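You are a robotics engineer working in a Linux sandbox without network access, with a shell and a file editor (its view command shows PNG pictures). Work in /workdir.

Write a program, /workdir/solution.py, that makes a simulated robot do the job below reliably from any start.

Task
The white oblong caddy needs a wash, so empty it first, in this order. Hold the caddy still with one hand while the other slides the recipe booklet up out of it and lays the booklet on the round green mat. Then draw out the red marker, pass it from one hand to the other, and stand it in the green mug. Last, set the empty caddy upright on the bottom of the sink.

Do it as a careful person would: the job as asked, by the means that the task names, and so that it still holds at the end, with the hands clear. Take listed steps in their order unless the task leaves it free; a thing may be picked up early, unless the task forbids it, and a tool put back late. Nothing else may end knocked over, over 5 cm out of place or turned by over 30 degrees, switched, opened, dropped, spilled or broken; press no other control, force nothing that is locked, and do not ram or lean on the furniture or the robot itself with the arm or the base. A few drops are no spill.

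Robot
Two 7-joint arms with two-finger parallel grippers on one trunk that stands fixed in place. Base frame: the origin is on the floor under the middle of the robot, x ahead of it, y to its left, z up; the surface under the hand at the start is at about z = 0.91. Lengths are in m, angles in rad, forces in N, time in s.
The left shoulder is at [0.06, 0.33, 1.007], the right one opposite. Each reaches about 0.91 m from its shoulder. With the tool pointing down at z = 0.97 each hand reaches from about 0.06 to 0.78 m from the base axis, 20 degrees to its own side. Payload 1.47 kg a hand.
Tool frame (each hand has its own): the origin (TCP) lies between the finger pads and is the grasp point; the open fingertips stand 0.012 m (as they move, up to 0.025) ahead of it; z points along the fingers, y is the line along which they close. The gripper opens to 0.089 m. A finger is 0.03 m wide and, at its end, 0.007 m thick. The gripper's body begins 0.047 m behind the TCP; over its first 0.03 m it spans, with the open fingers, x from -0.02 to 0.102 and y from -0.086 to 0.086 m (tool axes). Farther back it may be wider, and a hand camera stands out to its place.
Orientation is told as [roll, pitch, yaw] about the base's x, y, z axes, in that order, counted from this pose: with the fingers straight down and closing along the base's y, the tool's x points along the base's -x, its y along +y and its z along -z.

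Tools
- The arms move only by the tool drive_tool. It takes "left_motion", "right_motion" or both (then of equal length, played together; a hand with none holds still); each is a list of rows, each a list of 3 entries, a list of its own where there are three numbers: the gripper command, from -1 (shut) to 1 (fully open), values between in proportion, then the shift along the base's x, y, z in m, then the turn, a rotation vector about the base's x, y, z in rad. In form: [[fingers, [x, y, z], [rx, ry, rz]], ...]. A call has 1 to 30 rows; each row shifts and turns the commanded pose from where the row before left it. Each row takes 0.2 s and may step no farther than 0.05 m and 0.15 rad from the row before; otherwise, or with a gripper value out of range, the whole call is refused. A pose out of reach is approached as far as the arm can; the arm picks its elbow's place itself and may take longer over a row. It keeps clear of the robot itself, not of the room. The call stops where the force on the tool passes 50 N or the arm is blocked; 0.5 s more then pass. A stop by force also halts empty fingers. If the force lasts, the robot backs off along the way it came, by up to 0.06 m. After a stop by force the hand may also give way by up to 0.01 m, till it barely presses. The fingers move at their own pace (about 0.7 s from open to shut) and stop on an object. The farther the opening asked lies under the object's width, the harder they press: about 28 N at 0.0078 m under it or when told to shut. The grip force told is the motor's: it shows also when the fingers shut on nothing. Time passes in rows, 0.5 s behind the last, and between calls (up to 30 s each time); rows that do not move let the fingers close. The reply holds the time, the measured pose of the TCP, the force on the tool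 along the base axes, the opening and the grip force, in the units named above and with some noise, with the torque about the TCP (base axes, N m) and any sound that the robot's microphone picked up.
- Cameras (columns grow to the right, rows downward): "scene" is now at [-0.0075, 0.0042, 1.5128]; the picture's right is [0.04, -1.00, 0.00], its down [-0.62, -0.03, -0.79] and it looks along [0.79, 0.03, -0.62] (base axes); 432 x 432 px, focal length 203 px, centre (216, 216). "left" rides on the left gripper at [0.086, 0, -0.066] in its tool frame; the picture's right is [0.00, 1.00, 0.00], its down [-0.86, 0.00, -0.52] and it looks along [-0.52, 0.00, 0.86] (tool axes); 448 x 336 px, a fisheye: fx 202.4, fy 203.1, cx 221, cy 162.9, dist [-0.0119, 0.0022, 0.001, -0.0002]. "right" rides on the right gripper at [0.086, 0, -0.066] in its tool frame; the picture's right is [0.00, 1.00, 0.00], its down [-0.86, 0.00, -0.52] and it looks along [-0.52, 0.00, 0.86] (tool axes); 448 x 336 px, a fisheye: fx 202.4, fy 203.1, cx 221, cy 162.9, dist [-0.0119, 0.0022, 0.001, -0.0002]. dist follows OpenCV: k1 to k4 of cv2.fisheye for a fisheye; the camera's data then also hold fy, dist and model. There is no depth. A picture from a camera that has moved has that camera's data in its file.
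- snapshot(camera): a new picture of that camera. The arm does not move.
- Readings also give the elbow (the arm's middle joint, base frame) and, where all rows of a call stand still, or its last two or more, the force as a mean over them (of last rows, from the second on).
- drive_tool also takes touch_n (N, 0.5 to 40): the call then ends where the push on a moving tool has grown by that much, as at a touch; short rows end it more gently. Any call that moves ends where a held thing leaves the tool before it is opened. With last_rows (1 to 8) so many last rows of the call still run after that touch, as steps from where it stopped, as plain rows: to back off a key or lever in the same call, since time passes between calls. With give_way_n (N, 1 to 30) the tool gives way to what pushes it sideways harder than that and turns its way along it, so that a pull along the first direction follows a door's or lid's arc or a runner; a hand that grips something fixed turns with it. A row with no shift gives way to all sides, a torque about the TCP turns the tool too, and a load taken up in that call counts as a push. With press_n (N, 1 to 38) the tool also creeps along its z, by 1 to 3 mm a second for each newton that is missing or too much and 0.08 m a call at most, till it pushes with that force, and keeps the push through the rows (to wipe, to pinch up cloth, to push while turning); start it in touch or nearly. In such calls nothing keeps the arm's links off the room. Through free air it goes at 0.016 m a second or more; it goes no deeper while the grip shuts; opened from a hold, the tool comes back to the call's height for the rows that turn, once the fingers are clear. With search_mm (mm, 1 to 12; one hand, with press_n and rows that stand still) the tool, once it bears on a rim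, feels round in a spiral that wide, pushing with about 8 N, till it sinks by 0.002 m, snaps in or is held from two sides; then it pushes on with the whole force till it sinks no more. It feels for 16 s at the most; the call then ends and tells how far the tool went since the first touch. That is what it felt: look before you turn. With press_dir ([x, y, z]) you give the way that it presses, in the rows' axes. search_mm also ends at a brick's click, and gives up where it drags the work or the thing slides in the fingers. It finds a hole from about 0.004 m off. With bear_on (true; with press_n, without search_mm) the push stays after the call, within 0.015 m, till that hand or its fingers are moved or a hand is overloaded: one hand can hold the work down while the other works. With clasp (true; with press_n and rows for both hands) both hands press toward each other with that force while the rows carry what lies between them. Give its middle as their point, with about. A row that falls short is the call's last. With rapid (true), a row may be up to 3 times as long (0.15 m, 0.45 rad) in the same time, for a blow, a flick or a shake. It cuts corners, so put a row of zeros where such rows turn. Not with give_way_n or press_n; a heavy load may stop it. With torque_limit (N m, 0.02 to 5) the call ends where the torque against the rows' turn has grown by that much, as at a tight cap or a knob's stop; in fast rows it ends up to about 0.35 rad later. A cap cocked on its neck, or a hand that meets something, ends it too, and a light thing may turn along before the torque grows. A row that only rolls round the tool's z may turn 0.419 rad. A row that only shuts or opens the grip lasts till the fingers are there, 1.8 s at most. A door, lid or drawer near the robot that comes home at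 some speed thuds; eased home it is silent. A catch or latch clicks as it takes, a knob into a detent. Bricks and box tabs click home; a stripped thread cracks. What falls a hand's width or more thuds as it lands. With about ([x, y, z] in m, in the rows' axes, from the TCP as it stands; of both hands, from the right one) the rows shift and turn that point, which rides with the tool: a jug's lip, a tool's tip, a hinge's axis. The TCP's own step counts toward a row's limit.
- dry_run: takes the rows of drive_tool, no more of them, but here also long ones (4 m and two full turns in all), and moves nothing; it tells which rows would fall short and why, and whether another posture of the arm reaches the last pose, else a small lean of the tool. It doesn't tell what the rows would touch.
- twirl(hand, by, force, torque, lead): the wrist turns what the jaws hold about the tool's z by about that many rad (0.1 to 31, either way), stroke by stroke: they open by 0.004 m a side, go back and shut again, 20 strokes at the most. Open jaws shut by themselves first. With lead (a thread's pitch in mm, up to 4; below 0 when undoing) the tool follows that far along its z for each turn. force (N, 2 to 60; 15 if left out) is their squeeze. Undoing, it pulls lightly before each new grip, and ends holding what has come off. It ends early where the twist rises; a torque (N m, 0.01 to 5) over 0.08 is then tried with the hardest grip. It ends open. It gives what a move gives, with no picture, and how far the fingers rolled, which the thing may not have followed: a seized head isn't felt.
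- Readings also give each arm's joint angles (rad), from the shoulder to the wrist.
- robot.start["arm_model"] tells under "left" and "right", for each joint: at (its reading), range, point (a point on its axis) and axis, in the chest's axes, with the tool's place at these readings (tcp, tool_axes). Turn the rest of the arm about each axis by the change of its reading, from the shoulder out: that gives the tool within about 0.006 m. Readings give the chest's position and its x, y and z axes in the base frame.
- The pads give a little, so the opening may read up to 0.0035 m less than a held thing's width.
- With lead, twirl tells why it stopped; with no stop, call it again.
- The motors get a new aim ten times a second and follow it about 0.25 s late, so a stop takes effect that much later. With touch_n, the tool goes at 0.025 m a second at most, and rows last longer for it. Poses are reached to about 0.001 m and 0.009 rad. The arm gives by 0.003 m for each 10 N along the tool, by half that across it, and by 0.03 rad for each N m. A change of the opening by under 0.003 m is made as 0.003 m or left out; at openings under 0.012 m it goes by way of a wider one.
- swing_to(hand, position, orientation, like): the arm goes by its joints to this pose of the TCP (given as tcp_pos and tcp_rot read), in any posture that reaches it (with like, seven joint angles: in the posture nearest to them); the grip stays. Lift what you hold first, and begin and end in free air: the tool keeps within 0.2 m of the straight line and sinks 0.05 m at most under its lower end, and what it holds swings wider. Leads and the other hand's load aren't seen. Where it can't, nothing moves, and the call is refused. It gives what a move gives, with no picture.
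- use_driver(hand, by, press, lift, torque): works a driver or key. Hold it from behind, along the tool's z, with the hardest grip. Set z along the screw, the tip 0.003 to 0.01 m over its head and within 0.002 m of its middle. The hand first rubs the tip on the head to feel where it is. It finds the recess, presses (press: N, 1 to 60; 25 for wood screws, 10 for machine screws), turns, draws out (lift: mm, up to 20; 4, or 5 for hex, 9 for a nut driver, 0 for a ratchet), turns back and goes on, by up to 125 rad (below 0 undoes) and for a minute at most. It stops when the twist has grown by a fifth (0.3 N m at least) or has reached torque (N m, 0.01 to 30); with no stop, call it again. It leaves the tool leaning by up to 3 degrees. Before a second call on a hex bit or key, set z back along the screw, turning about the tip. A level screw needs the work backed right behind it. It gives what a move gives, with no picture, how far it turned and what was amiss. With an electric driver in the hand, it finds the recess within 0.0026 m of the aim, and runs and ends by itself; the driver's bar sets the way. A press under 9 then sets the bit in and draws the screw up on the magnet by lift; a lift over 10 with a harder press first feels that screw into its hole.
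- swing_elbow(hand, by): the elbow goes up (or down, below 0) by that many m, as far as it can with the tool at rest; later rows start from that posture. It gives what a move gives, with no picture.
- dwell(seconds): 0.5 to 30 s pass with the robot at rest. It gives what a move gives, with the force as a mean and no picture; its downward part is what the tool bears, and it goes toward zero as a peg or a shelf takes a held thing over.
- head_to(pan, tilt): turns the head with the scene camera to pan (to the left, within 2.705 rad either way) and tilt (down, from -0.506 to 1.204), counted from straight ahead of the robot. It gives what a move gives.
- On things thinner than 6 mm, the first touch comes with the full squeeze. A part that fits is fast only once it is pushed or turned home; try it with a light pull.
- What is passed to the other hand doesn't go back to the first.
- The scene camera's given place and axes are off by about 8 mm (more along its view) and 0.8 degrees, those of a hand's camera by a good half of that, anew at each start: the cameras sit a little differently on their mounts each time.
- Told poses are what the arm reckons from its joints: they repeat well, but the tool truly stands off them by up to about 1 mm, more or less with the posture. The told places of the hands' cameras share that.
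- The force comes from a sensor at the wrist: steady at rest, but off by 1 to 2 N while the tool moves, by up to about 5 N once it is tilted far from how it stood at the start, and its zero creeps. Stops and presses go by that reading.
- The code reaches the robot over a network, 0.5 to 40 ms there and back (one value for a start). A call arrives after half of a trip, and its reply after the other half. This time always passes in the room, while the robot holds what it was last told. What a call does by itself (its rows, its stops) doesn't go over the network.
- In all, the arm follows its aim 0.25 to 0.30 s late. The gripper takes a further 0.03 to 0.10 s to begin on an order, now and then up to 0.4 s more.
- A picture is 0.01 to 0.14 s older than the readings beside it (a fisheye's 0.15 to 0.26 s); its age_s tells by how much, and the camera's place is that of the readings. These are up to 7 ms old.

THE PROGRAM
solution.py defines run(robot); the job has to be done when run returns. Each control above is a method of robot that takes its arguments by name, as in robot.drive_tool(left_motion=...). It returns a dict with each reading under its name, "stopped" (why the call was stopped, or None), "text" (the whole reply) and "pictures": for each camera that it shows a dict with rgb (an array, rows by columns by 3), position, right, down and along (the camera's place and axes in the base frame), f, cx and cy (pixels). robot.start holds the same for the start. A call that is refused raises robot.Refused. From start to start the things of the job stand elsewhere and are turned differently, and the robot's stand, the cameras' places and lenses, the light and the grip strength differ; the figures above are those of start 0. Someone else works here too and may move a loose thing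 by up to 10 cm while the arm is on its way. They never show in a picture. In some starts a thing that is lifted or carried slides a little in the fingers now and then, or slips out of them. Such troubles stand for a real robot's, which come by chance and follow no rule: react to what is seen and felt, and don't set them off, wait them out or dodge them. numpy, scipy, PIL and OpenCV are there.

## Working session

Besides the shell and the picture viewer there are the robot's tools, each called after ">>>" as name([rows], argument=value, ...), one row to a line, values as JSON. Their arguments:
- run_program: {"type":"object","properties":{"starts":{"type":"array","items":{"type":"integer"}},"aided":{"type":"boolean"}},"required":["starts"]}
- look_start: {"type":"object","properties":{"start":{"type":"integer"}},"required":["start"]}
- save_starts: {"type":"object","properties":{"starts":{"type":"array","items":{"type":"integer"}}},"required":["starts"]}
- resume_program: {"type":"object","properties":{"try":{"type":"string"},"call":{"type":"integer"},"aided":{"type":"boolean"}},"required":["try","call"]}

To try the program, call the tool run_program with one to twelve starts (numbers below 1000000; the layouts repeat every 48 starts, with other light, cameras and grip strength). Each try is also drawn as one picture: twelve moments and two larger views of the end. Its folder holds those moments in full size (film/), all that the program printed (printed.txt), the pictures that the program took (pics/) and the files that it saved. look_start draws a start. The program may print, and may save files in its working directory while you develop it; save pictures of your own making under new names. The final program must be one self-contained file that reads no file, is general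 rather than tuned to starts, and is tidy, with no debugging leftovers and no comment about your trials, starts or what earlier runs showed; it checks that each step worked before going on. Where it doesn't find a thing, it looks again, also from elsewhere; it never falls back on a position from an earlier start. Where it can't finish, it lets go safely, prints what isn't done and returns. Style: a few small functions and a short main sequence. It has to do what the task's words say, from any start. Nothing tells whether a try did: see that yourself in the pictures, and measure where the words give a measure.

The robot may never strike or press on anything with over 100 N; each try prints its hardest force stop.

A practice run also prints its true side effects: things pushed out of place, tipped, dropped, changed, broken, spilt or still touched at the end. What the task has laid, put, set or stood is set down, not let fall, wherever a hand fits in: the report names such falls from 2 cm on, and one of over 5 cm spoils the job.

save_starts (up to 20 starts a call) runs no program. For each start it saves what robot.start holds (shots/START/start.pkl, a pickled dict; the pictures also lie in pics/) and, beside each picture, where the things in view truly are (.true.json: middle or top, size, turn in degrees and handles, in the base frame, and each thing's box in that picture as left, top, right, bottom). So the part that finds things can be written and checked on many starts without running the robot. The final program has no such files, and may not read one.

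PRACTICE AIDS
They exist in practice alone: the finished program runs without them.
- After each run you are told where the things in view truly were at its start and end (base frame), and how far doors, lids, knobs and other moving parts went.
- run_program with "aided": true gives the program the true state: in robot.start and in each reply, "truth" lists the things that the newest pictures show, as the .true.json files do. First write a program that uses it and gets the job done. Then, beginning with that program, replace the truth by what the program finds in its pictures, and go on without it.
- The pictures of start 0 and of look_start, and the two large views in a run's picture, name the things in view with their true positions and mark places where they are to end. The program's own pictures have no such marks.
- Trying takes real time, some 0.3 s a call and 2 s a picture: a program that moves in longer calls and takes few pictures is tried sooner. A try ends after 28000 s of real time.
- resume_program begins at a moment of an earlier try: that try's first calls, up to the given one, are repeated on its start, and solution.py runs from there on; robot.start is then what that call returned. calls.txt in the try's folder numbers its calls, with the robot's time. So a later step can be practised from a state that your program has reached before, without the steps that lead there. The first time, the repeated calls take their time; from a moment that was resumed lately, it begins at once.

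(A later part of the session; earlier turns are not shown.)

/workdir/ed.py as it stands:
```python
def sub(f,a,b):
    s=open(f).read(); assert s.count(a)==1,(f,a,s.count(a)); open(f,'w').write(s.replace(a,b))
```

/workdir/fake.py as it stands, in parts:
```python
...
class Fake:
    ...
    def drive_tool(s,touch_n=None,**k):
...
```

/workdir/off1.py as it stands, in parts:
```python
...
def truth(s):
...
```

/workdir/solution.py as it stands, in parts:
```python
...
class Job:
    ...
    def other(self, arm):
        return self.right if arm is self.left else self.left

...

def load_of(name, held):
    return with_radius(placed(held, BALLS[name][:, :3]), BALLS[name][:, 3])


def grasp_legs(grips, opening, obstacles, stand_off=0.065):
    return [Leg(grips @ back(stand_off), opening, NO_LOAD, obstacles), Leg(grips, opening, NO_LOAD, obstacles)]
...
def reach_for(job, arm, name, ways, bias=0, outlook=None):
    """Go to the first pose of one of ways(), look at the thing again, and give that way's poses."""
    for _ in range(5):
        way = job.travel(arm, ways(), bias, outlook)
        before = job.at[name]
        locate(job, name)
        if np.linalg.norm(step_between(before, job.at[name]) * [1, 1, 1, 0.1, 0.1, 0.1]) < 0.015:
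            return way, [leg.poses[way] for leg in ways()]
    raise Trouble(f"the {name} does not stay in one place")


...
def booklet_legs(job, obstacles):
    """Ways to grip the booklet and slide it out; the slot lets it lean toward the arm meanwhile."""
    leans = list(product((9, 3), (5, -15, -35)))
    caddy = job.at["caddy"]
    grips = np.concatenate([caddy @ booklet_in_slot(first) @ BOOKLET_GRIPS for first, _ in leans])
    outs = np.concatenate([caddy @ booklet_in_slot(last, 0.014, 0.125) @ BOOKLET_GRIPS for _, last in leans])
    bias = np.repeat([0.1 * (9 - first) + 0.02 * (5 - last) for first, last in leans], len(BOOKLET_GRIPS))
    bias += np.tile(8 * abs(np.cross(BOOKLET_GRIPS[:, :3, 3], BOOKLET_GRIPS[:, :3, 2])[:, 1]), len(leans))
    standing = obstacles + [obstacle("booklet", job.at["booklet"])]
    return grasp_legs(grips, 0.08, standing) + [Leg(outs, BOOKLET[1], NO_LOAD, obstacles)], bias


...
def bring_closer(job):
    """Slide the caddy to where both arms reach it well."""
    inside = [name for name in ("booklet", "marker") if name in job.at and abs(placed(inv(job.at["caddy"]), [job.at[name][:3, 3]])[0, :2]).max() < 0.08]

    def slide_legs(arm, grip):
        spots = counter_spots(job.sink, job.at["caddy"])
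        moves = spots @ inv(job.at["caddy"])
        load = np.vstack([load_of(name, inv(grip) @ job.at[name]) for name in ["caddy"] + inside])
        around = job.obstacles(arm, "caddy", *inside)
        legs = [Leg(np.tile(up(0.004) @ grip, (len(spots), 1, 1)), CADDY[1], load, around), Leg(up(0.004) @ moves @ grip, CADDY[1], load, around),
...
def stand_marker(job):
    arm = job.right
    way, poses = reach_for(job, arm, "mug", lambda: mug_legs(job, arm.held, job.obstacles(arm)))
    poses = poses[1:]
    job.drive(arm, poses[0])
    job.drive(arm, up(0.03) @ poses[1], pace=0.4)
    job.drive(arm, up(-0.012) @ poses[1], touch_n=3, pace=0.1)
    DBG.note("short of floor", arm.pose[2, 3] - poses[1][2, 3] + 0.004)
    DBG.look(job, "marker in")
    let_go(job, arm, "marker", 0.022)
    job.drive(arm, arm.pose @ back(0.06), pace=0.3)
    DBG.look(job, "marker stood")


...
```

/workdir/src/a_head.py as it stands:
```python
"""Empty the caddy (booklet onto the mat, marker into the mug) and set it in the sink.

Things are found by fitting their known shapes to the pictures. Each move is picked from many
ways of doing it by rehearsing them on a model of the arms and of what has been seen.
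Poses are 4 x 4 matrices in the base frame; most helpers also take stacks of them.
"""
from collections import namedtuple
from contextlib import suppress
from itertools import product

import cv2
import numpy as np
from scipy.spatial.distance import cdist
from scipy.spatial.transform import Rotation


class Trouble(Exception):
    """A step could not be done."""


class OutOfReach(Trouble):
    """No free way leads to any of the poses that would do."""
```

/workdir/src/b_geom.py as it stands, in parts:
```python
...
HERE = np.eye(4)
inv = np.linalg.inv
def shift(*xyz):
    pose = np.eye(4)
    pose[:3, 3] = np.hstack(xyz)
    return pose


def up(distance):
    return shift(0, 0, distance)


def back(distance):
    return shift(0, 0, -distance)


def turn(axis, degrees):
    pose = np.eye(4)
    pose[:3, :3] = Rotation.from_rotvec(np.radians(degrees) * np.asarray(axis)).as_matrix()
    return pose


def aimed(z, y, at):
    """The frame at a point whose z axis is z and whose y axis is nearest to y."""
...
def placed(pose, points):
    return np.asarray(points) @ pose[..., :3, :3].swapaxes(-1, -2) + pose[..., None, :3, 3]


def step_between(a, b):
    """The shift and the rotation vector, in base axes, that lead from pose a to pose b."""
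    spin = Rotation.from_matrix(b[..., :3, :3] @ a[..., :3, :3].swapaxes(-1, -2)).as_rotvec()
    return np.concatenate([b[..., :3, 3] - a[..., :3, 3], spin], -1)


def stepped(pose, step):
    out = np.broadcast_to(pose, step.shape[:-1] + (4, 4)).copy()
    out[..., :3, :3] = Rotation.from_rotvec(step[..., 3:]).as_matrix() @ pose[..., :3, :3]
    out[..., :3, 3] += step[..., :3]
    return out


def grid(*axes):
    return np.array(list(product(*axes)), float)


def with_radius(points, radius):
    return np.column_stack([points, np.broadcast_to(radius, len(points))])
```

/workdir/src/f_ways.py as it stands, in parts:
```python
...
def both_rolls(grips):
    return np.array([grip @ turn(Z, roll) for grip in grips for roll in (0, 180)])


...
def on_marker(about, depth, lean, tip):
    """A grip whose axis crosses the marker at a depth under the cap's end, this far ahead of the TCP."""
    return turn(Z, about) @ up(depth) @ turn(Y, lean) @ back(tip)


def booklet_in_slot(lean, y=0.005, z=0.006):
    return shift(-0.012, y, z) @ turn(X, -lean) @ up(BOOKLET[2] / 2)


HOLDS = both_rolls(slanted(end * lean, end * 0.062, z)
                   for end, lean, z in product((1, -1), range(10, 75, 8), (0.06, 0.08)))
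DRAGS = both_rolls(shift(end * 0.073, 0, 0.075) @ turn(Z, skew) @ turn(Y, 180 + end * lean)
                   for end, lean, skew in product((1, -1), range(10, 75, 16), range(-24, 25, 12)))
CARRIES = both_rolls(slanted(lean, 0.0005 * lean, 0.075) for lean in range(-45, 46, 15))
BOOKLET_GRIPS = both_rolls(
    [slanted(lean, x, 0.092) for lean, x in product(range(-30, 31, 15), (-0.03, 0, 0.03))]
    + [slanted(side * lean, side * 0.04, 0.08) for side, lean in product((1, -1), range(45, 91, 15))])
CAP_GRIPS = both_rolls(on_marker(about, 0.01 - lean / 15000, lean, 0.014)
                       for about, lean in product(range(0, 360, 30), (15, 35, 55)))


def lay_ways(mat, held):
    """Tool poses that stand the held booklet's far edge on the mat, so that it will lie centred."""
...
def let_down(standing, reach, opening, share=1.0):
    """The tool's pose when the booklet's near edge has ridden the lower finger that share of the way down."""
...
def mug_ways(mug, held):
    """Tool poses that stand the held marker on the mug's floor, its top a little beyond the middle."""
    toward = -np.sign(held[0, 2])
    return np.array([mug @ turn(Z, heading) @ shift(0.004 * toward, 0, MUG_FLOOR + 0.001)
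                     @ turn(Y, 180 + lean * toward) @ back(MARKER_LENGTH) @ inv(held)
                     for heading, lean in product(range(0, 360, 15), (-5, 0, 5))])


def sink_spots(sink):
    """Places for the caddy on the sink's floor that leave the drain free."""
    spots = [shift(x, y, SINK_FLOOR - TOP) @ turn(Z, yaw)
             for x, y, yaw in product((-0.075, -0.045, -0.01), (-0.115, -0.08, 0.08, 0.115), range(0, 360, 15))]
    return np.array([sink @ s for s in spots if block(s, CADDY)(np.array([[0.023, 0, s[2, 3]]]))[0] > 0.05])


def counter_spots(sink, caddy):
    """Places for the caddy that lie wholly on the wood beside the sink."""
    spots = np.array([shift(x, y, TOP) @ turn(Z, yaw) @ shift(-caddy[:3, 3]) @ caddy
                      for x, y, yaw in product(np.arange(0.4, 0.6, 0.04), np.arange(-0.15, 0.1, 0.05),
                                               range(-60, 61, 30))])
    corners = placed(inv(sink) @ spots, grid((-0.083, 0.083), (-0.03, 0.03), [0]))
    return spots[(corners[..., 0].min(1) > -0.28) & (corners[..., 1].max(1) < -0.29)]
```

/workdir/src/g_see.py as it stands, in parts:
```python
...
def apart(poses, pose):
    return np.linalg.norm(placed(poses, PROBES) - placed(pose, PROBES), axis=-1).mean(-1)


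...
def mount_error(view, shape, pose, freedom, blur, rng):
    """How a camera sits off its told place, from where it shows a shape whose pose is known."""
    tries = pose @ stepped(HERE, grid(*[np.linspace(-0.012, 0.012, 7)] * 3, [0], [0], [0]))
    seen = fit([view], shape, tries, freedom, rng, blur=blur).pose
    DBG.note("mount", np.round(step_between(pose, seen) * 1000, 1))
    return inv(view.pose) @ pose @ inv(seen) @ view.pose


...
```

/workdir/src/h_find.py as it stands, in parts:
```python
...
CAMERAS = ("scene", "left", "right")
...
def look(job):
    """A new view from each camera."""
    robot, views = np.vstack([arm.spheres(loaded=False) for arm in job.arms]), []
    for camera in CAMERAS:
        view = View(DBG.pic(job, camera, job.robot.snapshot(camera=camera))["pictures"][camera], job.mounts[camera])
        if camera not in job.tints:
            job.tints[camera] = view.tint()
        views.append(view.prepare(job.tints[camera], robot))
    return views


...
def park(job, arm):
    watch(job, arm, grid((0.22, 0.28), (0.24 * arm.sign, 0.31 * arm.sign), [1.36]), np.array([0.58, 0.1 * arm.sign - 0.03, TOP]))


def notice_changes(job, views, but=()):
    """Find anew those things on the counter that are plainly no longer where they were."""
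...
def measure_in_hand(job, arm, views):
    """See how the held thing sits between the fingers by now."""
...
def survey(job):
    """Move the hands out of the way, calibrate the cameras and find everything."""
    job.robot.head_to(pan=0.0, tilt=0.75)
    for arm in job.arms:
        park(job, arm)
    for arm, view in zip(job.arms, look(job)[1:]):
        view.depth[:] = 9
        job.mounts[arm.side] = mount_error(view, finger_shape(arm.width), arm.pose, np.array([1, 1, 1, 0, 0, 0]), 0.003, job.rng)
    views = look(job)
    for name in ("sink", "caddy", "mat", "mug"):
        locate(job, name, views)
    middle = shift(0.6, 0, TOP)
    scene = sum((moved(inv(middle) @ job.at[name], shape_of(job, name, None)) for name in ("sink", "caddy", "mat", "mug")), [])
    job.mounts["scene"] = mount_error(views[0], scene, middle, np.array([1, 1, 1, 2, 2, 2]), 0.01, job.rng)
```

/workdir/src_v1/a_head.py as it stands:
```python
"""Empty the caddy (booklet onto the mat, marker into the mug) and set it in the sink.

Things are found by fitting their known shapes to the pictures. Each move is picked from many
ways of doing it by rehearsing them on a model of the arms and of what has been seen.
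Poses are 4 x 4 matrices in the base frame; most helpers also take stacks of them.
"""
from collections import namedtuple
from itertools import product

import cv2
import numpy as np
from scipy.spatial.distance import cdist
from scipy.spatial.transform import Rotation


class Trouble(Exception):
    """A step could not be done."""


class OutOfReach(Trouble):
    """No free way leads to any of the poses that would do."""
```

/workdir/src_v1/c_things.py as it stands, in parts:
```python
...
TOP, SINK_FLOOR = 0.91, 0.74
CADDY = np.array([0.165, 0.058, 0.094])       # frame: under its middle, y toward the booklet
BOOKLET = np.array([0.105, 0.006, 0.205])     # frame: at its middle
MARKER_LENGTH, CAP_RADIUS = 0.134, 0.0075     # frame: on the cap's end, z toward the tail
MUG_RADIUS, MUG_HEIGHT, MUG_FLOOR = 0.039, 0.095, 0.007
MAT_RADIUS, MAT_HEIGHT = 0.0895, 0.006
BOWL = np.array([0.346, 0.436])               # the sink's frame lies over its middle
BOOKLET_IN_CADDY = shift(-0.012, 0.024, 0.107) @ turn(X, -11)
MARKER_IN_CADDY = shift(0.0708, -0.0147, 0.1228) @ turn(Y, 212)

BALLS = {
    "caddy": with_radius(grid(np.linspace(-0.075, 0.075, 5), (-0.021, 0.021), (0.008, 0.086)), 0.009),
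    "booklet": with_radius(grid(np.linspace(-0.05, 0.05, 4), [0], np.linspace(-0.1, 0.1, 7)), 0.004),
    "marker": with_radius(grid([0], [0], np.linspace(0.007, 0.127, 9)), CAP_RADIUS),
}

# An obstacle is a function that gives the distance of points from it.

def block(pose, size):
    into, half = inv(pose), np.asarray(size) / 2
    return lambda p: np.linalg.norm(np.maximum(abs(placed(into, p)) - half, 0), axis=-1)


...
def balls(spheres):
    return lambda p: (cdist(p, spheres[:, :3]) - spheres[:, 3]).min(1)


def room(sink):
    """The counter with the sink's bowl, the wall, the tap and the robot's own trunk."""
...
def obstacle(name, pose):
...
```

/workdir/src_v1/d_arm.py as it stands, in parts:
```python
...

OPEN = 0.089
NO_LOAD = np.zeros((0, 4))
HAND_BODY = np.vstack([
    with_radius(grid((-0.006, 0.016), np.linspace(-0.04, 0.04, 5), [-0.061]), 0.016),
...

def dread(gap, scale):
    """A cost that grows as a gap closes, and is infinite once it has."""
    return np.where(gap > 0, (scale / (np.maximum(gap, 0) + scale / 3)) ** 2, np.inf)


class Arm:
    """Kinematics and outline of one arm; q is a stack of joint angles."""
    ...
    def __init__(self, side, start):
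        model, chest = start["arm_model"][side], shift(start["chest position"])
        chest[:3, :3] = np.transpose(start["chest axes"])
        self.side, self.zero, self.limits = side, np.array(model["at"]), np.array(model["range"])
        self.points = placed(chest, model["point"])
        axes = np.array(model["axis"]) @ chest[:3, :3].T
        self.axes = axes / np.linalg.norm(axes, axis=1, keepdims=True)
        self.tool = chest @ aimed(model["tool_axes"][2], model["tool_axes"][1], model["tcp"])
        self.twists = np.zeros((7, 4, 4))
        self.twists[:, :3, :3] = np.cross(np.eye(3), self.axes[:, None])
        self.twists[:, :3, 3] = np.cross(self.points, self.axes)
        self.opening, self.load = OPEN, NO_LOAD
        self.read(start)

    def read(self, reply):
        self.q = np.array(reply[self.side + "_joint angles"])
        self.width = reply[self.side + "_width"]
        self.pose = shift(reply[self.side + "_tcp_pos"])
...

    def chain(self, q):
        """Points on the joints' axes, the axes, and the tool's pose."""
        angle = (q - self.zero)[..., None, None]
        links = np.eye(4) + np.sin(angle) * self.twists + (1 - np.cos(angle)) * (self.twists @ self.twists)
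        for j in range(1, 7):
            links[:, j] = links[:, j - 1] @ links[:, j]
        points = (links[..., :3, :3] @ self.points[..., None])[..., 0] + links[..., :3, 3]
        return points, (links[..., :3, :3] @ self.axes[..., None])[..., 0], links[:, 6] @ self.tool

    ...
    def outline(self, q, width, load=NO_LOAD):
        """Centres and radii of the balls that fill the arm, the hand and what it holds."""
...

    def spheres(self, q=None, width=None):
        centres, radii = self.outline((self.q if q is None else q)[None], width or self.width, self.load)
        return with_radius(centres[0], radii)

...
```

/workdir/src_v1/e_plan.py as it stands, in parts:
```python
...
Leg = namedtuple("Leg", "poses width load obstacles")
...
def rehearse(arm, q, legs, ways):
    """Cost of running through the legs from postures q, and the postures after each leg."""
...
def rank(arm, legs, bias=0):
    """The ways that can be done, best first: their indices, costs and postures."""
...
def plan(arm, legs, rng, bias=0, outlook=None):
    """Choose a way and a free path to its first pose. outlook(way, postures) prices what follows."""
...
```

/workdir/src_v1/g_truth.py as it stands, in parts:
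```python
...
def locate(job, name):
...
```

View /workdir/v/a.png

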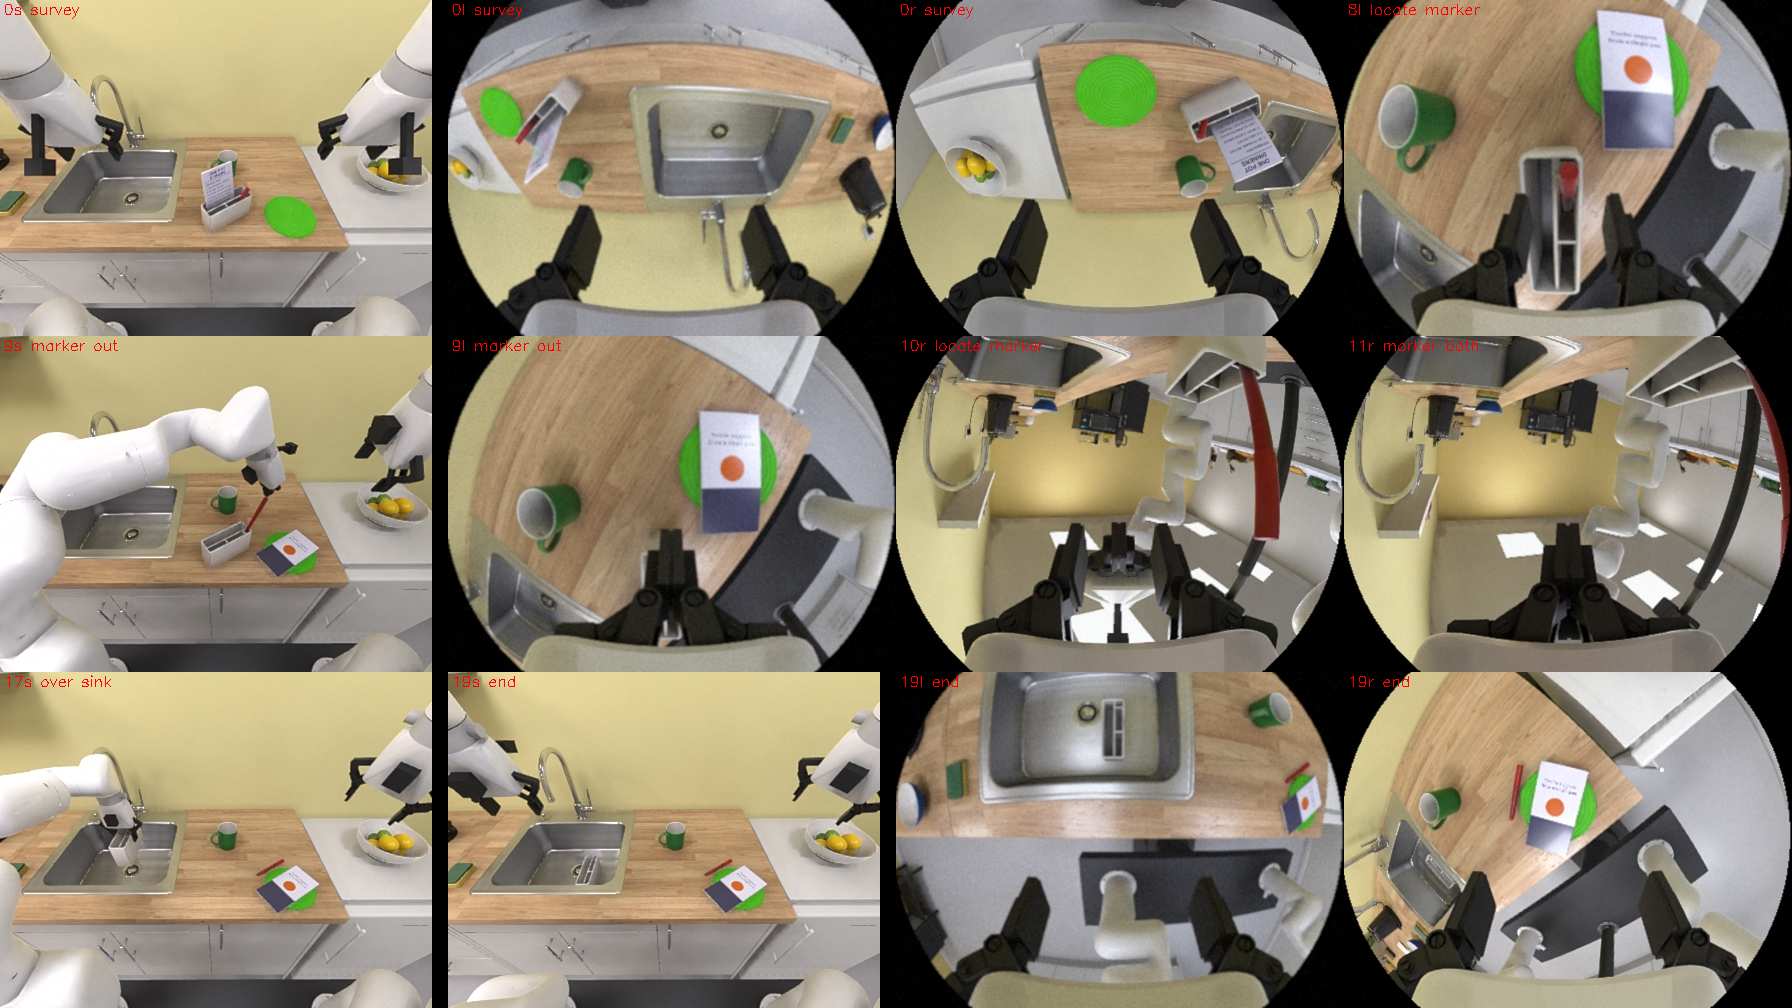

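```bash
cd /workdir && git init -q 2>/dev/null; python3 - <<'E'
from ed import sub
# things
sub('src/c_things.py','''BOOKLET_IN_CADDY = shift(-0.012, 0.024, 0.107) @ turn(X, -11)
MARKER_IN_CADDY = shift(0.0708, -0.0147, 0.1228) @ turn(Y, 212)
''','''SLOT = 0.0138                                 # from the caddy's middle to that of its compartments
WIDTHS = {"caddy": CADDY[1], "booklet": BOOKLET[1], "marker": 0.014}
MARKER_IN_CADDY = shift(0.0708, -0.0147, 0.1228) @ turn(Y, 212)
OTHER_END = up(MARKER_LENGTH) @ turn(Y, 180)
''')
sub('src/c_things.py','''

# An obstacle is a function''','''

def booklet_in_slot(x, lean, z=0.006):
    """The booklet in the caddy's frame; inside the slot its foot lies at the side that it leans from."""
    return shift(x, SLOT - 0.009 * np.sign(lean) * (z < CADDY[2]), z) @ turn(X, -lean) @ up(BOOKLET[2] / 2)


def counter_margin(sink, points):
    """How far inside the edges of the wood beside the sink the points lie."""
    place = points[..., :2] - sink[:2, 3]
    return np.minimum(place - [-0.32, -0.83], [0.305, -0.268] - place).min(-1)


# An obstacle is a function''')
sub('src/f_ways.py','''def booklet_in_slot(lean, y=0.005, z=0.006):
    return shift(-0.012, y, z) @ turn(X, -lean) @ up(BOOKLET[2] / 2)


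''','')
# arm
sub('src/d_arm.py','''OPEN = 0.089
''','''OPEN = 0.089
CAMERA_IN_HAND = aimed((-0.518, 0, 0.855), (-0.855, 0, -0.518), (0.0865, 0, -0.0665))
''')
sub('src/d_arm.py','''        self.opening, self.load = OPEN, NO_LOAD
        self.read(start)
''','''        self.sign, self.opening = 1 if side == "left" else -1, OPEN
        self.engaged = False                  # whether the hand is in among things
        self.holds, self.held, self.load = None, None, NO_LOAD
        self.read(start)
''')
sub('src/d_arm.py','''    def chain(self, q):''','''    def clamped(self, name, pose):
        """A thing's pose in the tool frame, once the fingers have squared and centred it."""
        if name == "marker":
            pose = min(pose, pose @ OTHER_END, key=lambda end: np.linalg.norm(end[:3, 3] - self.pose[:3, 3]))
            pose = aimed(pose[:3, 2], self.pose[:3, 1], pose[:3, 3])
        grip = inv(pose) @ self.pose
        return inv(aimed(grip[:3, 2] * [1, 0, 1], Y * np.sign(grip[1, 1]), grip[:3, 3] * [1, 0, 1]))

    def hold(self, name, pose):
        self.holds, self.held = name, self.clamped(name, pose)
        self.load = load_of(name, self.held)

    def chain(self, q):''')
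sub('src/d_arm.py','''    def spheres(self, q=None, width=None):
        centres, radii = self.outline((self.q if q is None else q)[None], width or self.width, self.load)
''','''    def spheres(self, q=None, width=None, load=NO_LOAD):
        centres, radii = self.outline((self.q if q is None else q)[None], width or self.width, load)
''')
sub('src/d_arm.py','''def dread(gap, scale):''','''def load_of(name, held):
    return with_radius(placed(held, BALLS[name][:, :3]), BALLS[name][:, 3])


def dread(gap, scale):''')
sub('src/h_find.py','arm.spheres(loaded=False)','arm.spheres()')
sub('src/h_find.py','''job.mounts["scene"] = mount_error(views[0], scene, middle, np.array([1, 1, 1, 2, 2, 2]), 0.01, job.rng)
''','''job.mounts["scene"] = mount_error(views[0], scene, middle, np.array([1, 1, 1, 2, 2, 2]), 0.01, job.rng)
    job.unexplored = []
''')
# ways
sub('src/f_ways.py','''                       for about, lean in product(range(0, 360, 30), (15, 35, 55)))
''','''                       for about, lean in product(range(0, 360, 30), (15, 35, 55)))
CROSS_GRIPS = both_rolls(end @ on_marker(about, 0.013, 90, 0.0195) for end, about in product((HERE, OTHER_END), (0, 180)))
''')
sub('src/f_ways.py','''    spots = np.array([shift(x, y, TOP) @ turn(Z, yaw) @ shift(-caddy[:3, 3]) @ caddy
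                      for x, y, yaw in product(np.arange(0.4, 0.6, 0.04), np.arange(-0.15, 0.1, 0.05),
                                               range(-60, 61, 30))])
    corners = placed(inv(sink) @ spots, grid((-0.083, 0.083), (-0.03, 0.03), [0]))
    return spots[(corners[..., 0].min(1) > -0.28) & (corners[..., 1].max(1) < -0.29)]
''','''    spots = np.array([shift(x, y, TOP) @ turn(Z, yaw) @ shift(-caddy[:3, 3]) @ caddy
                      for x, y, yaw in product(np.arange(0.4, 0.6, 0.04), np.arange(-0.15, 0.1, 0.05),
                                               range(-60, 61, 30))])
    return spots[counter_margin(sink, placed(spots, BALLS["caddy"][:, :3])).min(1) > 0.035]
''')
E
cat > src/h_job.py <<'E'
# ---------------------------------------------------------------- moving

def rows_along(start, poses, pace):
    """Steps along the poses, in lots of at most 30 that each ease in and out."""
    path = np.concatenate([[start], poses])
    steps = step_between(path[:-1], path[1:])
    effort = np.maximum(np.linalg.norm(steps[:, :3], axis=1) / 0.045, np.linalg.norm(steps[:, 3:], axis=1) / 0.135)
    marks = np.cumsum(np.r_[0, effort / pace + 1e-9])
    lots = int(marks[-1] / 19) + 1
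    t = np.linspace(0, 1, int(1.5 * marks[-1] / lots) + 3)
    for lot in range(lots):
        where = np.interp((lot + t * t * (3 - 2 * t)) * marks[-1] / lots, marks, np.arange(len(path)))
        k = np.minimum(where.astype(int), len(steps) - 1)
        points = stepped(path[k], steps[k] * (where - k)[:, None])
        yield step_between(points[:-1], points[1:])


class Job:
    """The robot, and what is known of the room."""

    def __init__(self, robot):
        self.robot, self.rng = robot, np.random.default_rng(0)
        self.arms = self.left, self.right = Arm("left", robot.start), Arm("right", robot.start)
        self.mounts, self.tints = dict.fromkeys(CAMERAS, HERE), {}
        self.unexplored = [block(shift(0.75, 0, 0.56), (1, 2, 1.12))]
        self.at = {}                          # poses of the things that no hand carries
        self.stowed = {"booklet": booklet_in_slot(-0.012, 11), "marker": MARKER_IN_CADDY}
        self.passed = False                   # whether the marker has changed hands

    def note(self, name, pose):
        """Record where a thing is; what is in the caddy goes along with it."""
        self.at[name] = pose
        if name == "caddy":
            self.at.update({thing: pose @ place for thing, place in self.stowed.items()})
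        elif name in BALLS:
            self.stowed.pop(name, None)
            place = inv(self.at["caddy"]) @ pose
            if abs(place[2, 2]) > 0.3 and obstacle("caddy", HERE)(load_of(name, place)[:, :3]).min() == 0:
                self.stowed[name] = place

    def floor(self):
        """Points all over the wood beside the sink and the sink's floor."""
        counter = grid(np.arange(-0.31, 0.3, 0.015), np.arange(-0.82, -0.26, 0.015), [0])
        bowl = grid(np.arange(-0.15, 0.151, 0.015), np.arange(-0.195, 0.2, 0.015), [SINK_FLOOR - TOP])
        return placed(self.at["sink"], np.vstack([counter, bowl]))

    def obstacles(self, arm, *but):
        """All that is in the arm's way, but for the things named; with no arm given, all but the arms."""
        things = [obstacle(name, pose) for name, pose in self.at.items() if name not in ("sink", *but)]
        others = [balls(other.spheres(load=other.load)) for other in self.arms if arm not in (None, other)]
        return (room(self.at["sink"]) if "sink" in self.at else []) + self.unexplored + things + others

    def take(self, arm, name):
        arm.hold(name, self.at.pop(name))
        self.stowed.pop(name, None)

    def leave(self, arm):
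        """Record that the hand no longer carries its thing."""
        self.note(arm.holds, arm.pose @ arm.held)
        arm.holds, arm.load = None, NO_LOAD

    def send(self, arm, steps, **stops):
        """Drive the rows; tell whether they ended at the touch that was asked for."""
        rows = [[2 * arm.opening / OPEN - 1, step[:3].tolist(), step[3:].tolist()] for step in steps]
        reply = self.robot.drive_tool(**{arm.side + "_motion": rows}, **stops)
        stopped = reply["stopped"] or ""
        for each in self.arms:
            each.read(reply)
        DBG.sent(self, arm, reply, len(rows), stops)
        for each in self.arms:
            if each.holds and each.width < WIDTHS[each.holds] - 0.0045:
                name = each.holds
                self.leave(each)
                each.engaged = True
                raise Trouble(f"the {name} slipped out of the {each.side} hand")
        if stopped and "as much as was asked" not in stopped:
            raise Trouble(stopped)
        return bool(stopped)

    def drive(self, arm, *poses, pace=1.0, **stops):
        """Lead the tool through the poses; tell whether it ended early at a touch."""
        return any(self.send(arm, steps, **stops) for steps in rows_along(arm.pose, poses, pace))

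    def fingers(self, arm, opening):
        if abs(opening - arm.opening) > 0.001:
            arm.opening = opening
            self.send(arm, np.zeros((1, 6)))

    def travel(self, arm, legs, bias=0, outlook=None):
        """Go to the first pose of the best way through the legs; give that way's index."""
        found = plan(arm, legs, self.rng, bias, outlook)
        if not found:
            raise OutOfReach(f"the {arm.side} arm finds no free way")
        way, path, cost = found
        DBG.note('plan', arm.side, way, round(cost, 1))
        arm.opening, arm.engaged = 0 if arm.holds else legs[0].width, False
        self.drive(arm, *path)
        return way


E
cat > src/i_steps.py <<'E'
# ---------------------------------------------------------------- gripping and letting go

def grasp_legs(grips, opening, obstacles, stand_off=0.065):
    return [Leg(grips @ back(stand_off), opening, NO_LOAD, obstacles), Leg(grips, opening, NO_LOAD, obstacles)]


def best_cost(arm, legs, bias=0):
    return rank(arm, legs, bias)[1][:1].min(initial=np.inf)


def look_again(job, name):
    """Bring up to date what is known, above all of the thing named."""
    views = look(job)
    for arm in job.arms:
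        if arm.holds == "marker":
            measure_in_hand(job, arm, views)
    notice_changes(job, views, name)
    if name in job.at:
        locate(job, name, views)


def reach_for(job, arm, name, ways, outlook=None):
    """Go to the first pose of one of ways() and look again; give that way's poses once they still hold."""
    for _ in range(5):
        way = job.travel(arm, *ways(), outlook)
        look_again(job, name)
        legs = ways()[0]
        DBG.note("reach", name, round(apart(legs[0].poses[way], arm.pose), 4), rehearse(arm, arm.q[None], legs, np.array([way]))[0])
        if apart(legs[0].poses[way], arm.pose) < 0.02 and rehearse(arm, arm.q[None], legs, np.array([way]))[0] < np.inf:
            arm.engaged = True
            job.drive(arm, legs[0].poses[way])
            return [leg.poses[way] for leg in legs[1:]]
    raise Trouble(f"the {name} does not stay in one place")


def close_on(job, arm, name, grip):
    """Feel the way to the grip, shut the fingers and check that the thing is between them."""
    if job.drive(arm, grip, touch_n=6):
        if apart(arm.pose, grip) > 0.006:
            raise Trouble(f"the {arm.side} hand met something on its way to the {name}")
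        job.drive(arm, arm.pose @ back(0.004))
    job.fingers(arm, 0)
    if abs(arm.width - WIDTHS[name]) > 0.004:
        raise Trouble(f"the {arm.side} hand missed the {name}")


def set_down(job, arm, name, standing, leeway):
    """Lower the held thing till it stands on the thing named, which must be where it was seen."""
    touched = job.drive(arm, up(leeway) @ standing, touch_n=5, pace=0.5)
    if touched or not job.drive(arm, up(-leeway) @ standing, touch_n=3, pace=0.1):
        raise Trouble(f"the {arm.holds} did not come to stand where the {name} should be")
    DBG.note("short of floor", round(arm.pose[2, 3] - standing[2, 3], 4))
    before = job.at[name]
    notice_changes(job, look(job))
    if apart(job.at[name], before) > 0.02:
        raise Trouble(f"the {name} has moved")


def let_go(job, arm, opening):
    job.leave(arm)
    job.fingers(arm, opening)


def withdraw(job, arm):
    """Take the hand out from among things: up with what it holds, else open and back."""
    if arm.engaged and arm.holds:
        job.drive(arm, up(0.1) @ arm.pose, pace=0.4)
    elif arm.engaged:
        job.fingers(arm, arm.opening or min(arm.width + 0.025, OPEN))
        job.drive(arm, arm.pose @ back(0.07), pace=0.4)
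    arm.engaged = False


def stand_back(job, *arms):
    for arm in arms:
        withdraw(job, arm)
        park(job, arm)


# ---------------------------------------------------------------- the caddy

def grip_caddy_end(job, arm, grips, bias, outlook):
    def ways():
        above = [block(job.at["booklet"] @ up(0.06), BOOKLET + [0, 0, 0.12])] if "booklet" in job.stowed else []
        return grasp_legs(job.at["caddy"] @ grips, OPEN, job.obstacles(arm) + above), bias
    close_on(job, arm, "caddy", reach_for(job, arm, "caddy", ways, outlook)[0])
    job.note("caddy", arm.pose @ arm.clamped("caddy", job.at["caddy"]))


def best_slide(job, arm, q, grip):
    """The cost and the tool's last pose of the best slide of the caddy toward the robot."""
    spots, around = counter_spots(job.at["sink"], job.at["caddy"]), job.obstacles(arm, "caddy", *job.stowed)
    moves = spots @ inv(job.at["caddy"])
    load = np.vstack([load_of(name, inv(grip) @ job.at[name]) for name in ("caddy", *job.stowed)])
    legs = [Leg(np.tile(up(0.004) @ grip, (len(spots), 1, 1)), CADDY[1], load, around),
            Leg(up(0.004) @ moves @ grip, CADDY[1], load, around), Leg(moves @ grip @ back(0.07), OPEN, NO_LOAD, around)]
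    cost = rehearse(arm, np.tile(q, (len(spots), 1)), legs, np.arange(len(spots)))[0]
    cost += 40 * np.hypot(spots[:, 0, 3] - 0.45, spots[:, 1, 3] + 0.03) + 2 * abs(moves[:, 0, 1])
    return cost.min(), moves[cost.argmin()] @ grip


def bring_closer(job):
    """Slide the caddy to where both arms reach it well."""
    for arm in job.arms:
        with suppress(OutOfReach):
            grip_caddy_end(job, arm, DRAGS, 20 * abs(DRAGS[:, 0, 1]),
                           lambda way, q: best_slide(job, arm, q[-1], job.at["caddy"] @ DRAGS[way])[0])
            cost, goal = best_slide(job, arm, arm.q, arm.pose)
            DBG.note("slide", arm.side, cost)
            if cost < np.inf:
                job.take(arm, "caddy")
                job.drive(arm, up(0.004) @ arm.pose, up(0.004) @ goal, goal, pace=0.4)
                let_go(job, arm, OPEN)
            return regroup(job)


def hold_caddy(job):
    """Hold the caddy with the left hand, in a way that leaves the booklet to the right one."""
    legs, bias = booklet_ways(job, job.obstacles(None, "booklet"))
    ways, _, postures = rank(job.right, legs, bias)
    picks = np.arange(len(ways))[::len(ways) // 80 + 1]

    def booklet_cost(_, left_postures):
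        left = [balls(job.left.spheres(left_postures[-1], CADDY[1]))]
        beside = [leg._replace(obstacles=leg.obstacles + left) for leg in legs]
        return (rehearse(job.right, postures[picks, 0], beside, ways[picks])[0] + bias[ways[picks]]).min(initial=np.inf)
    grip_caddy_end(job, job.left, HOLDS, 0, booklet_cost)


def lift_caddy(job):
    def ways():
        grips = job.at["caddy"] @ CARRIES
        lift = Leg(up(0.03) @ grips, CADDY[1], NO_LOAD, job.obstacles(arm, "caddy"))
        return grasp_legs(grips, OPEN, job.obstacles(arm)) + [lift], 2 * abs(CARRIES[:, 0, 2])
    arm = job.left
    grip, lifted = reach_for(job, arm, "caddy", ways)
    close_on(job, arm, "caddy", grip)
    job.take(arm, "caddy")
    job.drive(arm, lifted, pace=0.4)


def caddy_to_sink(job):
    arm = job.left
    if not arm.holds:
        lift_caddy(job)
    standing, around = sink_spots(job.at["sink"]) @ inv(arm.held), job.obstacles(arm)
    way = job.travel(arm, [Leg(up(0.21) @ standing, CADDY[1], arm.load, around), Leg(up(0.02) @ standing, CADDY[1], arm.load, around),
                           Leg(standing, 0.08, NO_LOAD, around), Leg(up(0.21) @ standing, 0.08, NO_LOAD, around)])
    arm.engaged = True
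    set_down(job, arm, "sink", standing[way], 0.03)
    let_go(job, arm, 0.08)
    job.drive(arm, up(0.21) @ standing[way], pace=0.6)
    arm.engaged = False
    locate(job, "caddy")
    park(job, arm)
    if job.at["caddy"][2, 3] > SINK_FLOOR + 0.02:
        raise Trouble("the caddy does not stand in the sink")


# ---------------------------------------------------------------- the booklet

def booklet_ways(job, obstacles):
    """Ways to grip the booklet and slide it out; the slot lets it lean toward the arm meanwhile."""
    caddy, place = job.at["caddy"], job.stowed["booklet"]
    axis = place[:3, 2] * np.sign(place[2, 2])
    grips = turn(Y, np.degrees(np.arcsin(axis[0]))) @ BOOKLET_GRIPS
    leans, x, z = grid((9, 3), (5, -15, -35)), place[0, 3], max(place[2, 3] - BOOKLET[2] / 2, 0.006)
    firsts = np.concatenate([caddy @ booklet_in_slot(x, np.copysign(lean, axis[1]), z) @ grips for lean, _ in leans])
    lasts = np.concatenate([caddy @ booklet_in_slot(x, lean, 0.125) @ grips for _, lean in leans])
    off_centre = abs(np.cross(BOOKLET_GRIPS[:, :3, 3], BOOKLET_GRIPS[:, :3, 2])[:, 1])
    bias = np.add.outer(([9, 5] - leans) @ [0.1, 0.02], 8 * off_centre).ravel()
    standing = obstacles + [obstacle("booklet", job.at["booklet"])]
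    return grasp_legs(firsts, 0.08, standing) + [Leg(lasts, BOOKLET[1], NO_LOAD, obstacles)], bias


def draw_booklet(job):
    arm = job.right
    grip, drawn = reach_for(job, arm, "booklet", lambda: booklet_ways(job, job.obstacles(arm, "booklet")))
    close_on(job, arm, "booklet", grip)
    job.take(arm, "booklet")
    job.drive(arm, drawn, pace=0.4)


def lay_booklet(job):
    """Stand the booklet's far edge on the mat and let its near edge down on the lower finger."""
    arm, gap = job.right, 0.042

    def ways():
        standing, reach = lay_ways(job.at["mat"], arm.held)
        low, around = np.array([let_down(pose, reach, gap) for pose in standing]), job.obstacles(arm)
        out = low.copy()
        out[:, :2, 3] -= 0.06 * low[:, :2, 2]
        margin = counter_margin(job.at["sink"], placed(standing, [[0, 0, reach]])[:, 0])
        return [Leg(up(0.05) @ standing, BOOKLET[1], arm.load, around), Leg(up(0.015) @ standing, BOOKLET[1], arm.load, around),
                Leg(low, gap, NO_LOAD, around), Leg(out, gap, NO_LOAD, around),
                Leg(up(0.06) @ out, gap, NO_LOAD, around)], 500 * np.maximum(0.05 - margin, 0)
    set_down(job, arm, "mat", up(-0.015) @ reach_for(job, arm, "mat", ways)[0], 0.03)
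    standing = arm.pose
    reach = (standing[2, 3] - TOP - MAT_HEIGHT) / -standing[2, 2]
    let_go(job, arm, gap)
    job.note("booklet", aimed(standing[:3, 2] * [1, 1, 0], Z, job.at["mat"][:3, 3] + 0.009 * Z))
    job.drive(arm, *[let_down(standing, reach, gap, share) for share in np.linspace(0.2, 1, 5)], pace=0.3)
    job.drive(arm, shift(-0.06 * standing[:2, 2], 0) @ arm.pose, pace=0.15)
    job.drive(arm, up(0.06) @ arm.pose)
    arm.engaged = False


def booklet_to_mat(job):
    if "booklet" in job.stowed:
        hold_caddy(job)
        draw_booklet(job)
    if job.right.holds:
        lay_booklet(job)
    stand_back(job, job.right, job.left)
    look_again(job, "booklet")
    off = job.at["booklet"][:3, 3] - job.at["mat"][:3, 3]
    DBG.note("booklet off", off.round(3))
    if np.hypot(*off[:2]) > 0.05 or off[2] > 0.025:
        raise Trouble("the booklet does not lie on the mat")


# ---------------------------------------------------------------- the marker

def pick_marker(job, arm):
    """Draw the marker out of what it stands in, or lift it from where it lies."""
    def ways():
        axis, at, around = job.at["marker"][:3, 2], job.at["marker"][:3, 3], job.obstacles(arm, "marker")
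        marker = aimed(axis, np.cross(Z, axis + 1e-6 * X), at)
        if abs(axis[2]) > 0.3:
            marker = marker if axis[2] < 0 else marker @ OTHER_END
            grips, pull = marker @ CAP_GRIPS, shift(-0.13 * marker[:3, 2])
        else:
            grips, pull = marker @ np.resize(CROSS_GRIPS, CAP_GRIPS.shape), up(0.05)
        return grasp_legs(grips, 0.045, job.obstacles(arm), 0.05) + [Leg(pull @ grips, 0.015, NO_LOAD, around)], 0
    grip, drawn = reach_for(job, arm, "marker", ways)
    close_on(job, arm, "marker", grip)
    job.take(arm, "marker")
    job.drive(arm, drawn, pace=0.4)


def mug_legs(job, held, obstacles):
    standing, load = mug_ways(job.at["mug"], held), load_of("marker", held)
    return [Leg(up(0.075) @ standing @ back(0.075), 0.014, load, obstacles), Leg(up(0.115) @ standing, 0.014, load, obstacles),
            Leg(up(0.004) @ standing, 0.014, load, obstacles), Leg(standing @ back(0.004), 0.022, NO_LOAD, obstacles),
            Leg(standing @ back(0.07), 0.022, NO_LOAD, obstacles)]


def pass_marker(job):
    """Offer the marker over the counter, and take it in a grip that suits the mug."""
    giver, taker = job.arms
    kinds = np.array([on_marker(0, depth, lean, 0.011) for depth, lean in product(np.arange(0.04, 0.057, 0.004), (-45, -58))])
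    prices = [best_cost(taker, mug_legs(job, inv(kind), job.obstacles(None))) for kind in kinds]
    takes = np.concatenate([turn(Z, about) @ kinds for about in range(0, 360, 30)])

    def ways(marker, giving):
        around, grips = job.obstacles(None) + [balls(giving)], marker @ takes
        legs = grasp_legs(grips, 0.04, around + [obstacle("marker", marker)]) + [Leg(grips, 0.014, NO_LOAD, around)]
        return legs, np.tile(prices, 12)
    near = max(job.at["sink"][0, 3] - 0.2, 0.4)
    offers = np.array([shift(place) @ turn(X, tilt) @ turn(Z, yaw) @ turn(Y, 180) @ inv(giver.held) for place, tilt, yaw
                       in product(((near, -0.02, 1.17), (near + 0.06, -0.06, 1.17)), (-20, 0, 20), range(0, 360, 30))])
    around = job.obstacles(giver)
    job.travel(giver, [Leg(offers, 0.014, giver.load, around), Leg(offers @ back(0.07), 0.04, NO_LOAD, around)], 0,
               lambda way, q: best_cost(taker, *ways(offers[way] @ giver.held, giver.spheres(q[0]))))
    giver.engaged = True
    close_on(job, taker, "marker", reach_for(job, taker, "marker", lambda: ways(giver.pose @ giver.held, giver.spheres()))[0])
    job.leave(giver)
    job.take(taker, "marker")
    job.passed = True
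    stand_back(job, giver)


def stand_marker(job):
    arm = job.right
    above, low, *_ = reach_for(job, arm, "mug", lambda: (mug_legs(job, arm.held, job.obstacles(arm)), 0))
    job.drive(arm, above)
    set_down(job, arm, "mug", up(-0.004) @ low, 0.02)
    let_go(job, arm, 0.022)
    stand_back(job, arm)


def marker_to_mug(job):
    if "marker" in job.at:
        pick_marker(job, job.right if job.passed else job.left)
    if not job.passed:
        pass_marker(job)
    stand_marker(job)
    look_again(job, "marker")
    middle = placed(inv(job.at["mug"]) @ job.at["marker"], [MARKER_LENGTH / 2 * Z])[0]
    DBG.note("marker in mug", middle.round(3))
    if np.hypot(*middle[:2]) > MUG_RADIUS or middle[2] < 0.03:
        raise Trouble("the marker does not stand in the mug")


# ---------------------------------------------------------------- the job

def regroup(job):
    """Bring the hands back into free air and see where everything is by now."""
    for arm in sorted(job.arms, key=lambda arm: bool(arm.holds)):
        with suppress(Trouble):
            stand_back(job, arm)
    views = look(job)
    for name in ("caddy", "mat", "mug", "booklet", "marker"):
        if name in job.at:
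            with suppress(Trouble):
                locate(job, name, views)


def persist(job, step):
    """Try a step till it has worked, each time from how things then are."""
    for tries_left in range(5, -1, -1):
        try:
            return step(job)
        except (Trouble, job.robot.Refused) as trouble:
            if not tries_left:
                raise
            print("Trying again:", trouble)
            DBG.note("TROUBLE", trouble)
            regroup(job)
            if isinstance(trouble, OutOfReach) and not any(arm.holds for arm in job.arms):
                with suppress(Trouble):
                    bring_closer(job)


def put_aside(job, arm):
    """Set what the hand holds down on a free part of the counter."""
    spots = counter_spots(job.at["sink"], shift(arm.pose[:2, 3], placed(arm.pose, arm.load[:, :3])[:, 2].min()))
    poses = up(0.05) @ spots @ shift(-arm.pose[:2, 3], -placed(arm.pose, arm.load[:, :3])[:, 2].min()) @ arm.pose
    with suppress(OutOfReach):
        job.travel(arm, [Leg(poses, arm.width, arm.load, job.obstacles(arm))])
    arm.engaged = True
    job.drive(arm, shift(0, 0, SINK_FLOOR - arm.pose[2, 3]) @ arm.pose, touch_n=4)
    let_go(job, arm, arm.width + 0.02)


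def run(robot):
    job = Job(robot)
    DBG.begin(job)
    to_do = {"find the things": survey, "lay the booklet on the mat": booklet_to_mat,
             "stand the marker in the mug": marker_to_mug, "set the caddy in the sink": caddy_to_sink}
    try:
        for task, step in list(to_do.items()):
            persist(job, step)
            del to_do[task]
    except (Trouble, robot.Refused) as trouble:
        for arm in job.arms:
            with suppress(Trouble, robot.Refused):
                if arm.holds:
                    put_aside(job, arm)
                stand_back(job, arm)
        print(f"Not done, since {trouble}:", ", ".join(to_do))
E
cat > src/z_dbg.py <<'E'


import pickle, time, traceback
def dprint(*a):
    if DBG.console: print(*a)
    else:
        with open('dbg.txt','a') as f: print(*a,file=f)
class DBG:
    console = False
    log = []; truth = {}; t = 0; last = None; fresh = {}; pics = {}; shown = {}
    def begin(job):
        DBG.t0 = time.time(); DBG.job = job
        DBG.keep(job.robot.start)
    def keep(reply):
        new = {t["name"] + ("_goal" if "top" in t else ""): t for t in reply.get("truth") or []}
        job = DBG.job
        for k, t in new.items():
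            f = "top" if "top" in t else "centre"
            if k in DBG.truth and np.linalg.norm(np.subtract(t[f], DBG.truth[k][f])) > 0.004 and k[:4] in ("whit", "mug_", "gree") and not (k[:4] == "whit" and "caddy" not in job.at):
                dprint("   MOVED", k, DBG.truth[k][f], DBG.truth[k].get("yaw"), "->", t[f], t.get("yaw"))
        DBG.truth.update(new)
        return new
    def sent(job, arm, reply, n, stops):
        DBG.t = reply["time"]; DBG.last = reply; DBG.keep(reply)
        dprint(f"{reply['time']:6.1f} {arm.side[0]} n={n} {stops or ''} p={reply[arm.side+'_tcp_pos']} w={arm.width} F={reply[arm.side+'_wrist_force']} q={np.round(arm.q,1).tolist()}",
              ("STOP " + reply["stopped"][:90]) if reply["stopped"] else "", reply.get("heard", ""))
    def note(*a): dprint("   #", *a)
    def pic(job, c, r):
        if c == "scene": DBG.fresh = {}; DBG.pics = {}
        DBG.pics[c] = r["pictures"][c]; DBG.fresh.update(DBG.keep(r))
        if r.get("heard"): dprint("   heard", r["heard"])
        if c == "right":
            tag = "/".join(f.name for f in traceback.extract_stack()[:-2] if f.name not in ("run", "persist", "<module>", "real_run"))[-60:]
            DBG.log.append(dict(tag=tag, t=DBG.t, pics=DBG.pics, truth=dict(DBG.truth), fresh=DBG.fresh, at=dict(job.at), stowed=dict(job.stowed), mounts=dict(job.mounts), tints=dict(job.tints),
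                            arms={a.side: dict(q=a.q, pose=a.pose, width=a.width, holds=a.holds, held=a.held, load=a.load) for a in job.arms}))
            dprint("   look", len(DBG.log) - 1, tag)
        return r
    def error(name, pose, T=None):
        T = DBG.fresh if T is None else T
        try:
            if name == "caddy":
                c = T["white recipe caddy"]; d = step_between(shift(c["centre"][:2], c["centre"][2] - 0.047) @ turn(Z, c["yaw"]), pose)
                return np.round(np.r_[d[:3] * 1000, (np.degrees(d[5]) + 90) % 180 - 90])
            if name in ("mat", "sink") or name == "mug" and "mug_goal" in T:
                return np.round(1000 * (pose[:2, 3] - T[dict(mat="green trivet_goal", sink="sink bowl inside_goal", mug="mug_goal")[name]]["top"][:2]))
            if name == "mug":
                m = T["mug"]; a = np.radians(m["yaw"]); return np.round(1000 * (pose[:2, 3] - np.array(m["centre"][:2]) + 0.018 * np.array([np.cos(a), np.sin(a)])))
            if name == "booklet":
                b = T["recipe booklet"]; return np.round(np.r_[1000 * (pose[:3, 3] - b["centre"]), np.degrees(np.arccos(abs(pose[2, 2]))) - b["tilt"]])
            if name == "marker":
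                cap, body = np.array(T["marker cap"]["centre"]), np.array(T["red marker"]["centre"]); a = (body - cap) / np.linalg.norm(body - cap)
                if pose[:3, 2] @ a < 0: pose = pose @ OTHER_END
                return np.round(np.r_[1000 * (pose[:3, 3] - cap + 0.0245 * a), np.degrees(np.arccos(min(1, pose[:3, 2] @ a)))])
        except KeyError: return None
    def found(job, name, within, fits, best):
        dprint("   found", name, within, [(round(f.score), round(f.support, 2)) for f in fits], best and best.pose[:3, 3].round(3), "err", best and DBG.error(name, best.pose))
    def end(job):
        dprint("real", time.time() - DBG.t0, "cpu", time.process_time())
        pickle.dump(dict(start=job.robot.start, log=DBG.log), open("log.pkl", "wb"))
real_run = run
def run(robot):
    try: real_run(robot)
    except Exception: dprint(traceback.format_exc()); raise
    finally: DBG.end(DBG.job)
E
cat > build.sh <<'E'
#!/bin/bash
cd /workdir/src
cat a_head.py b_geom.py c_things.py d_arm.py e_plan.py f_ways.py g_see.py h_find.py h_job.py i_steps.py z_dbg.py > ../solution.py
python3 -m py_compile ../solution.py
E
rm -rf .git; mv src/g_truth.py src_v1/g_truth_old.py; cp solution.py sol_v1.py; ./build.sh && python3 -c "import solution"
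```

```text
(no output)
```

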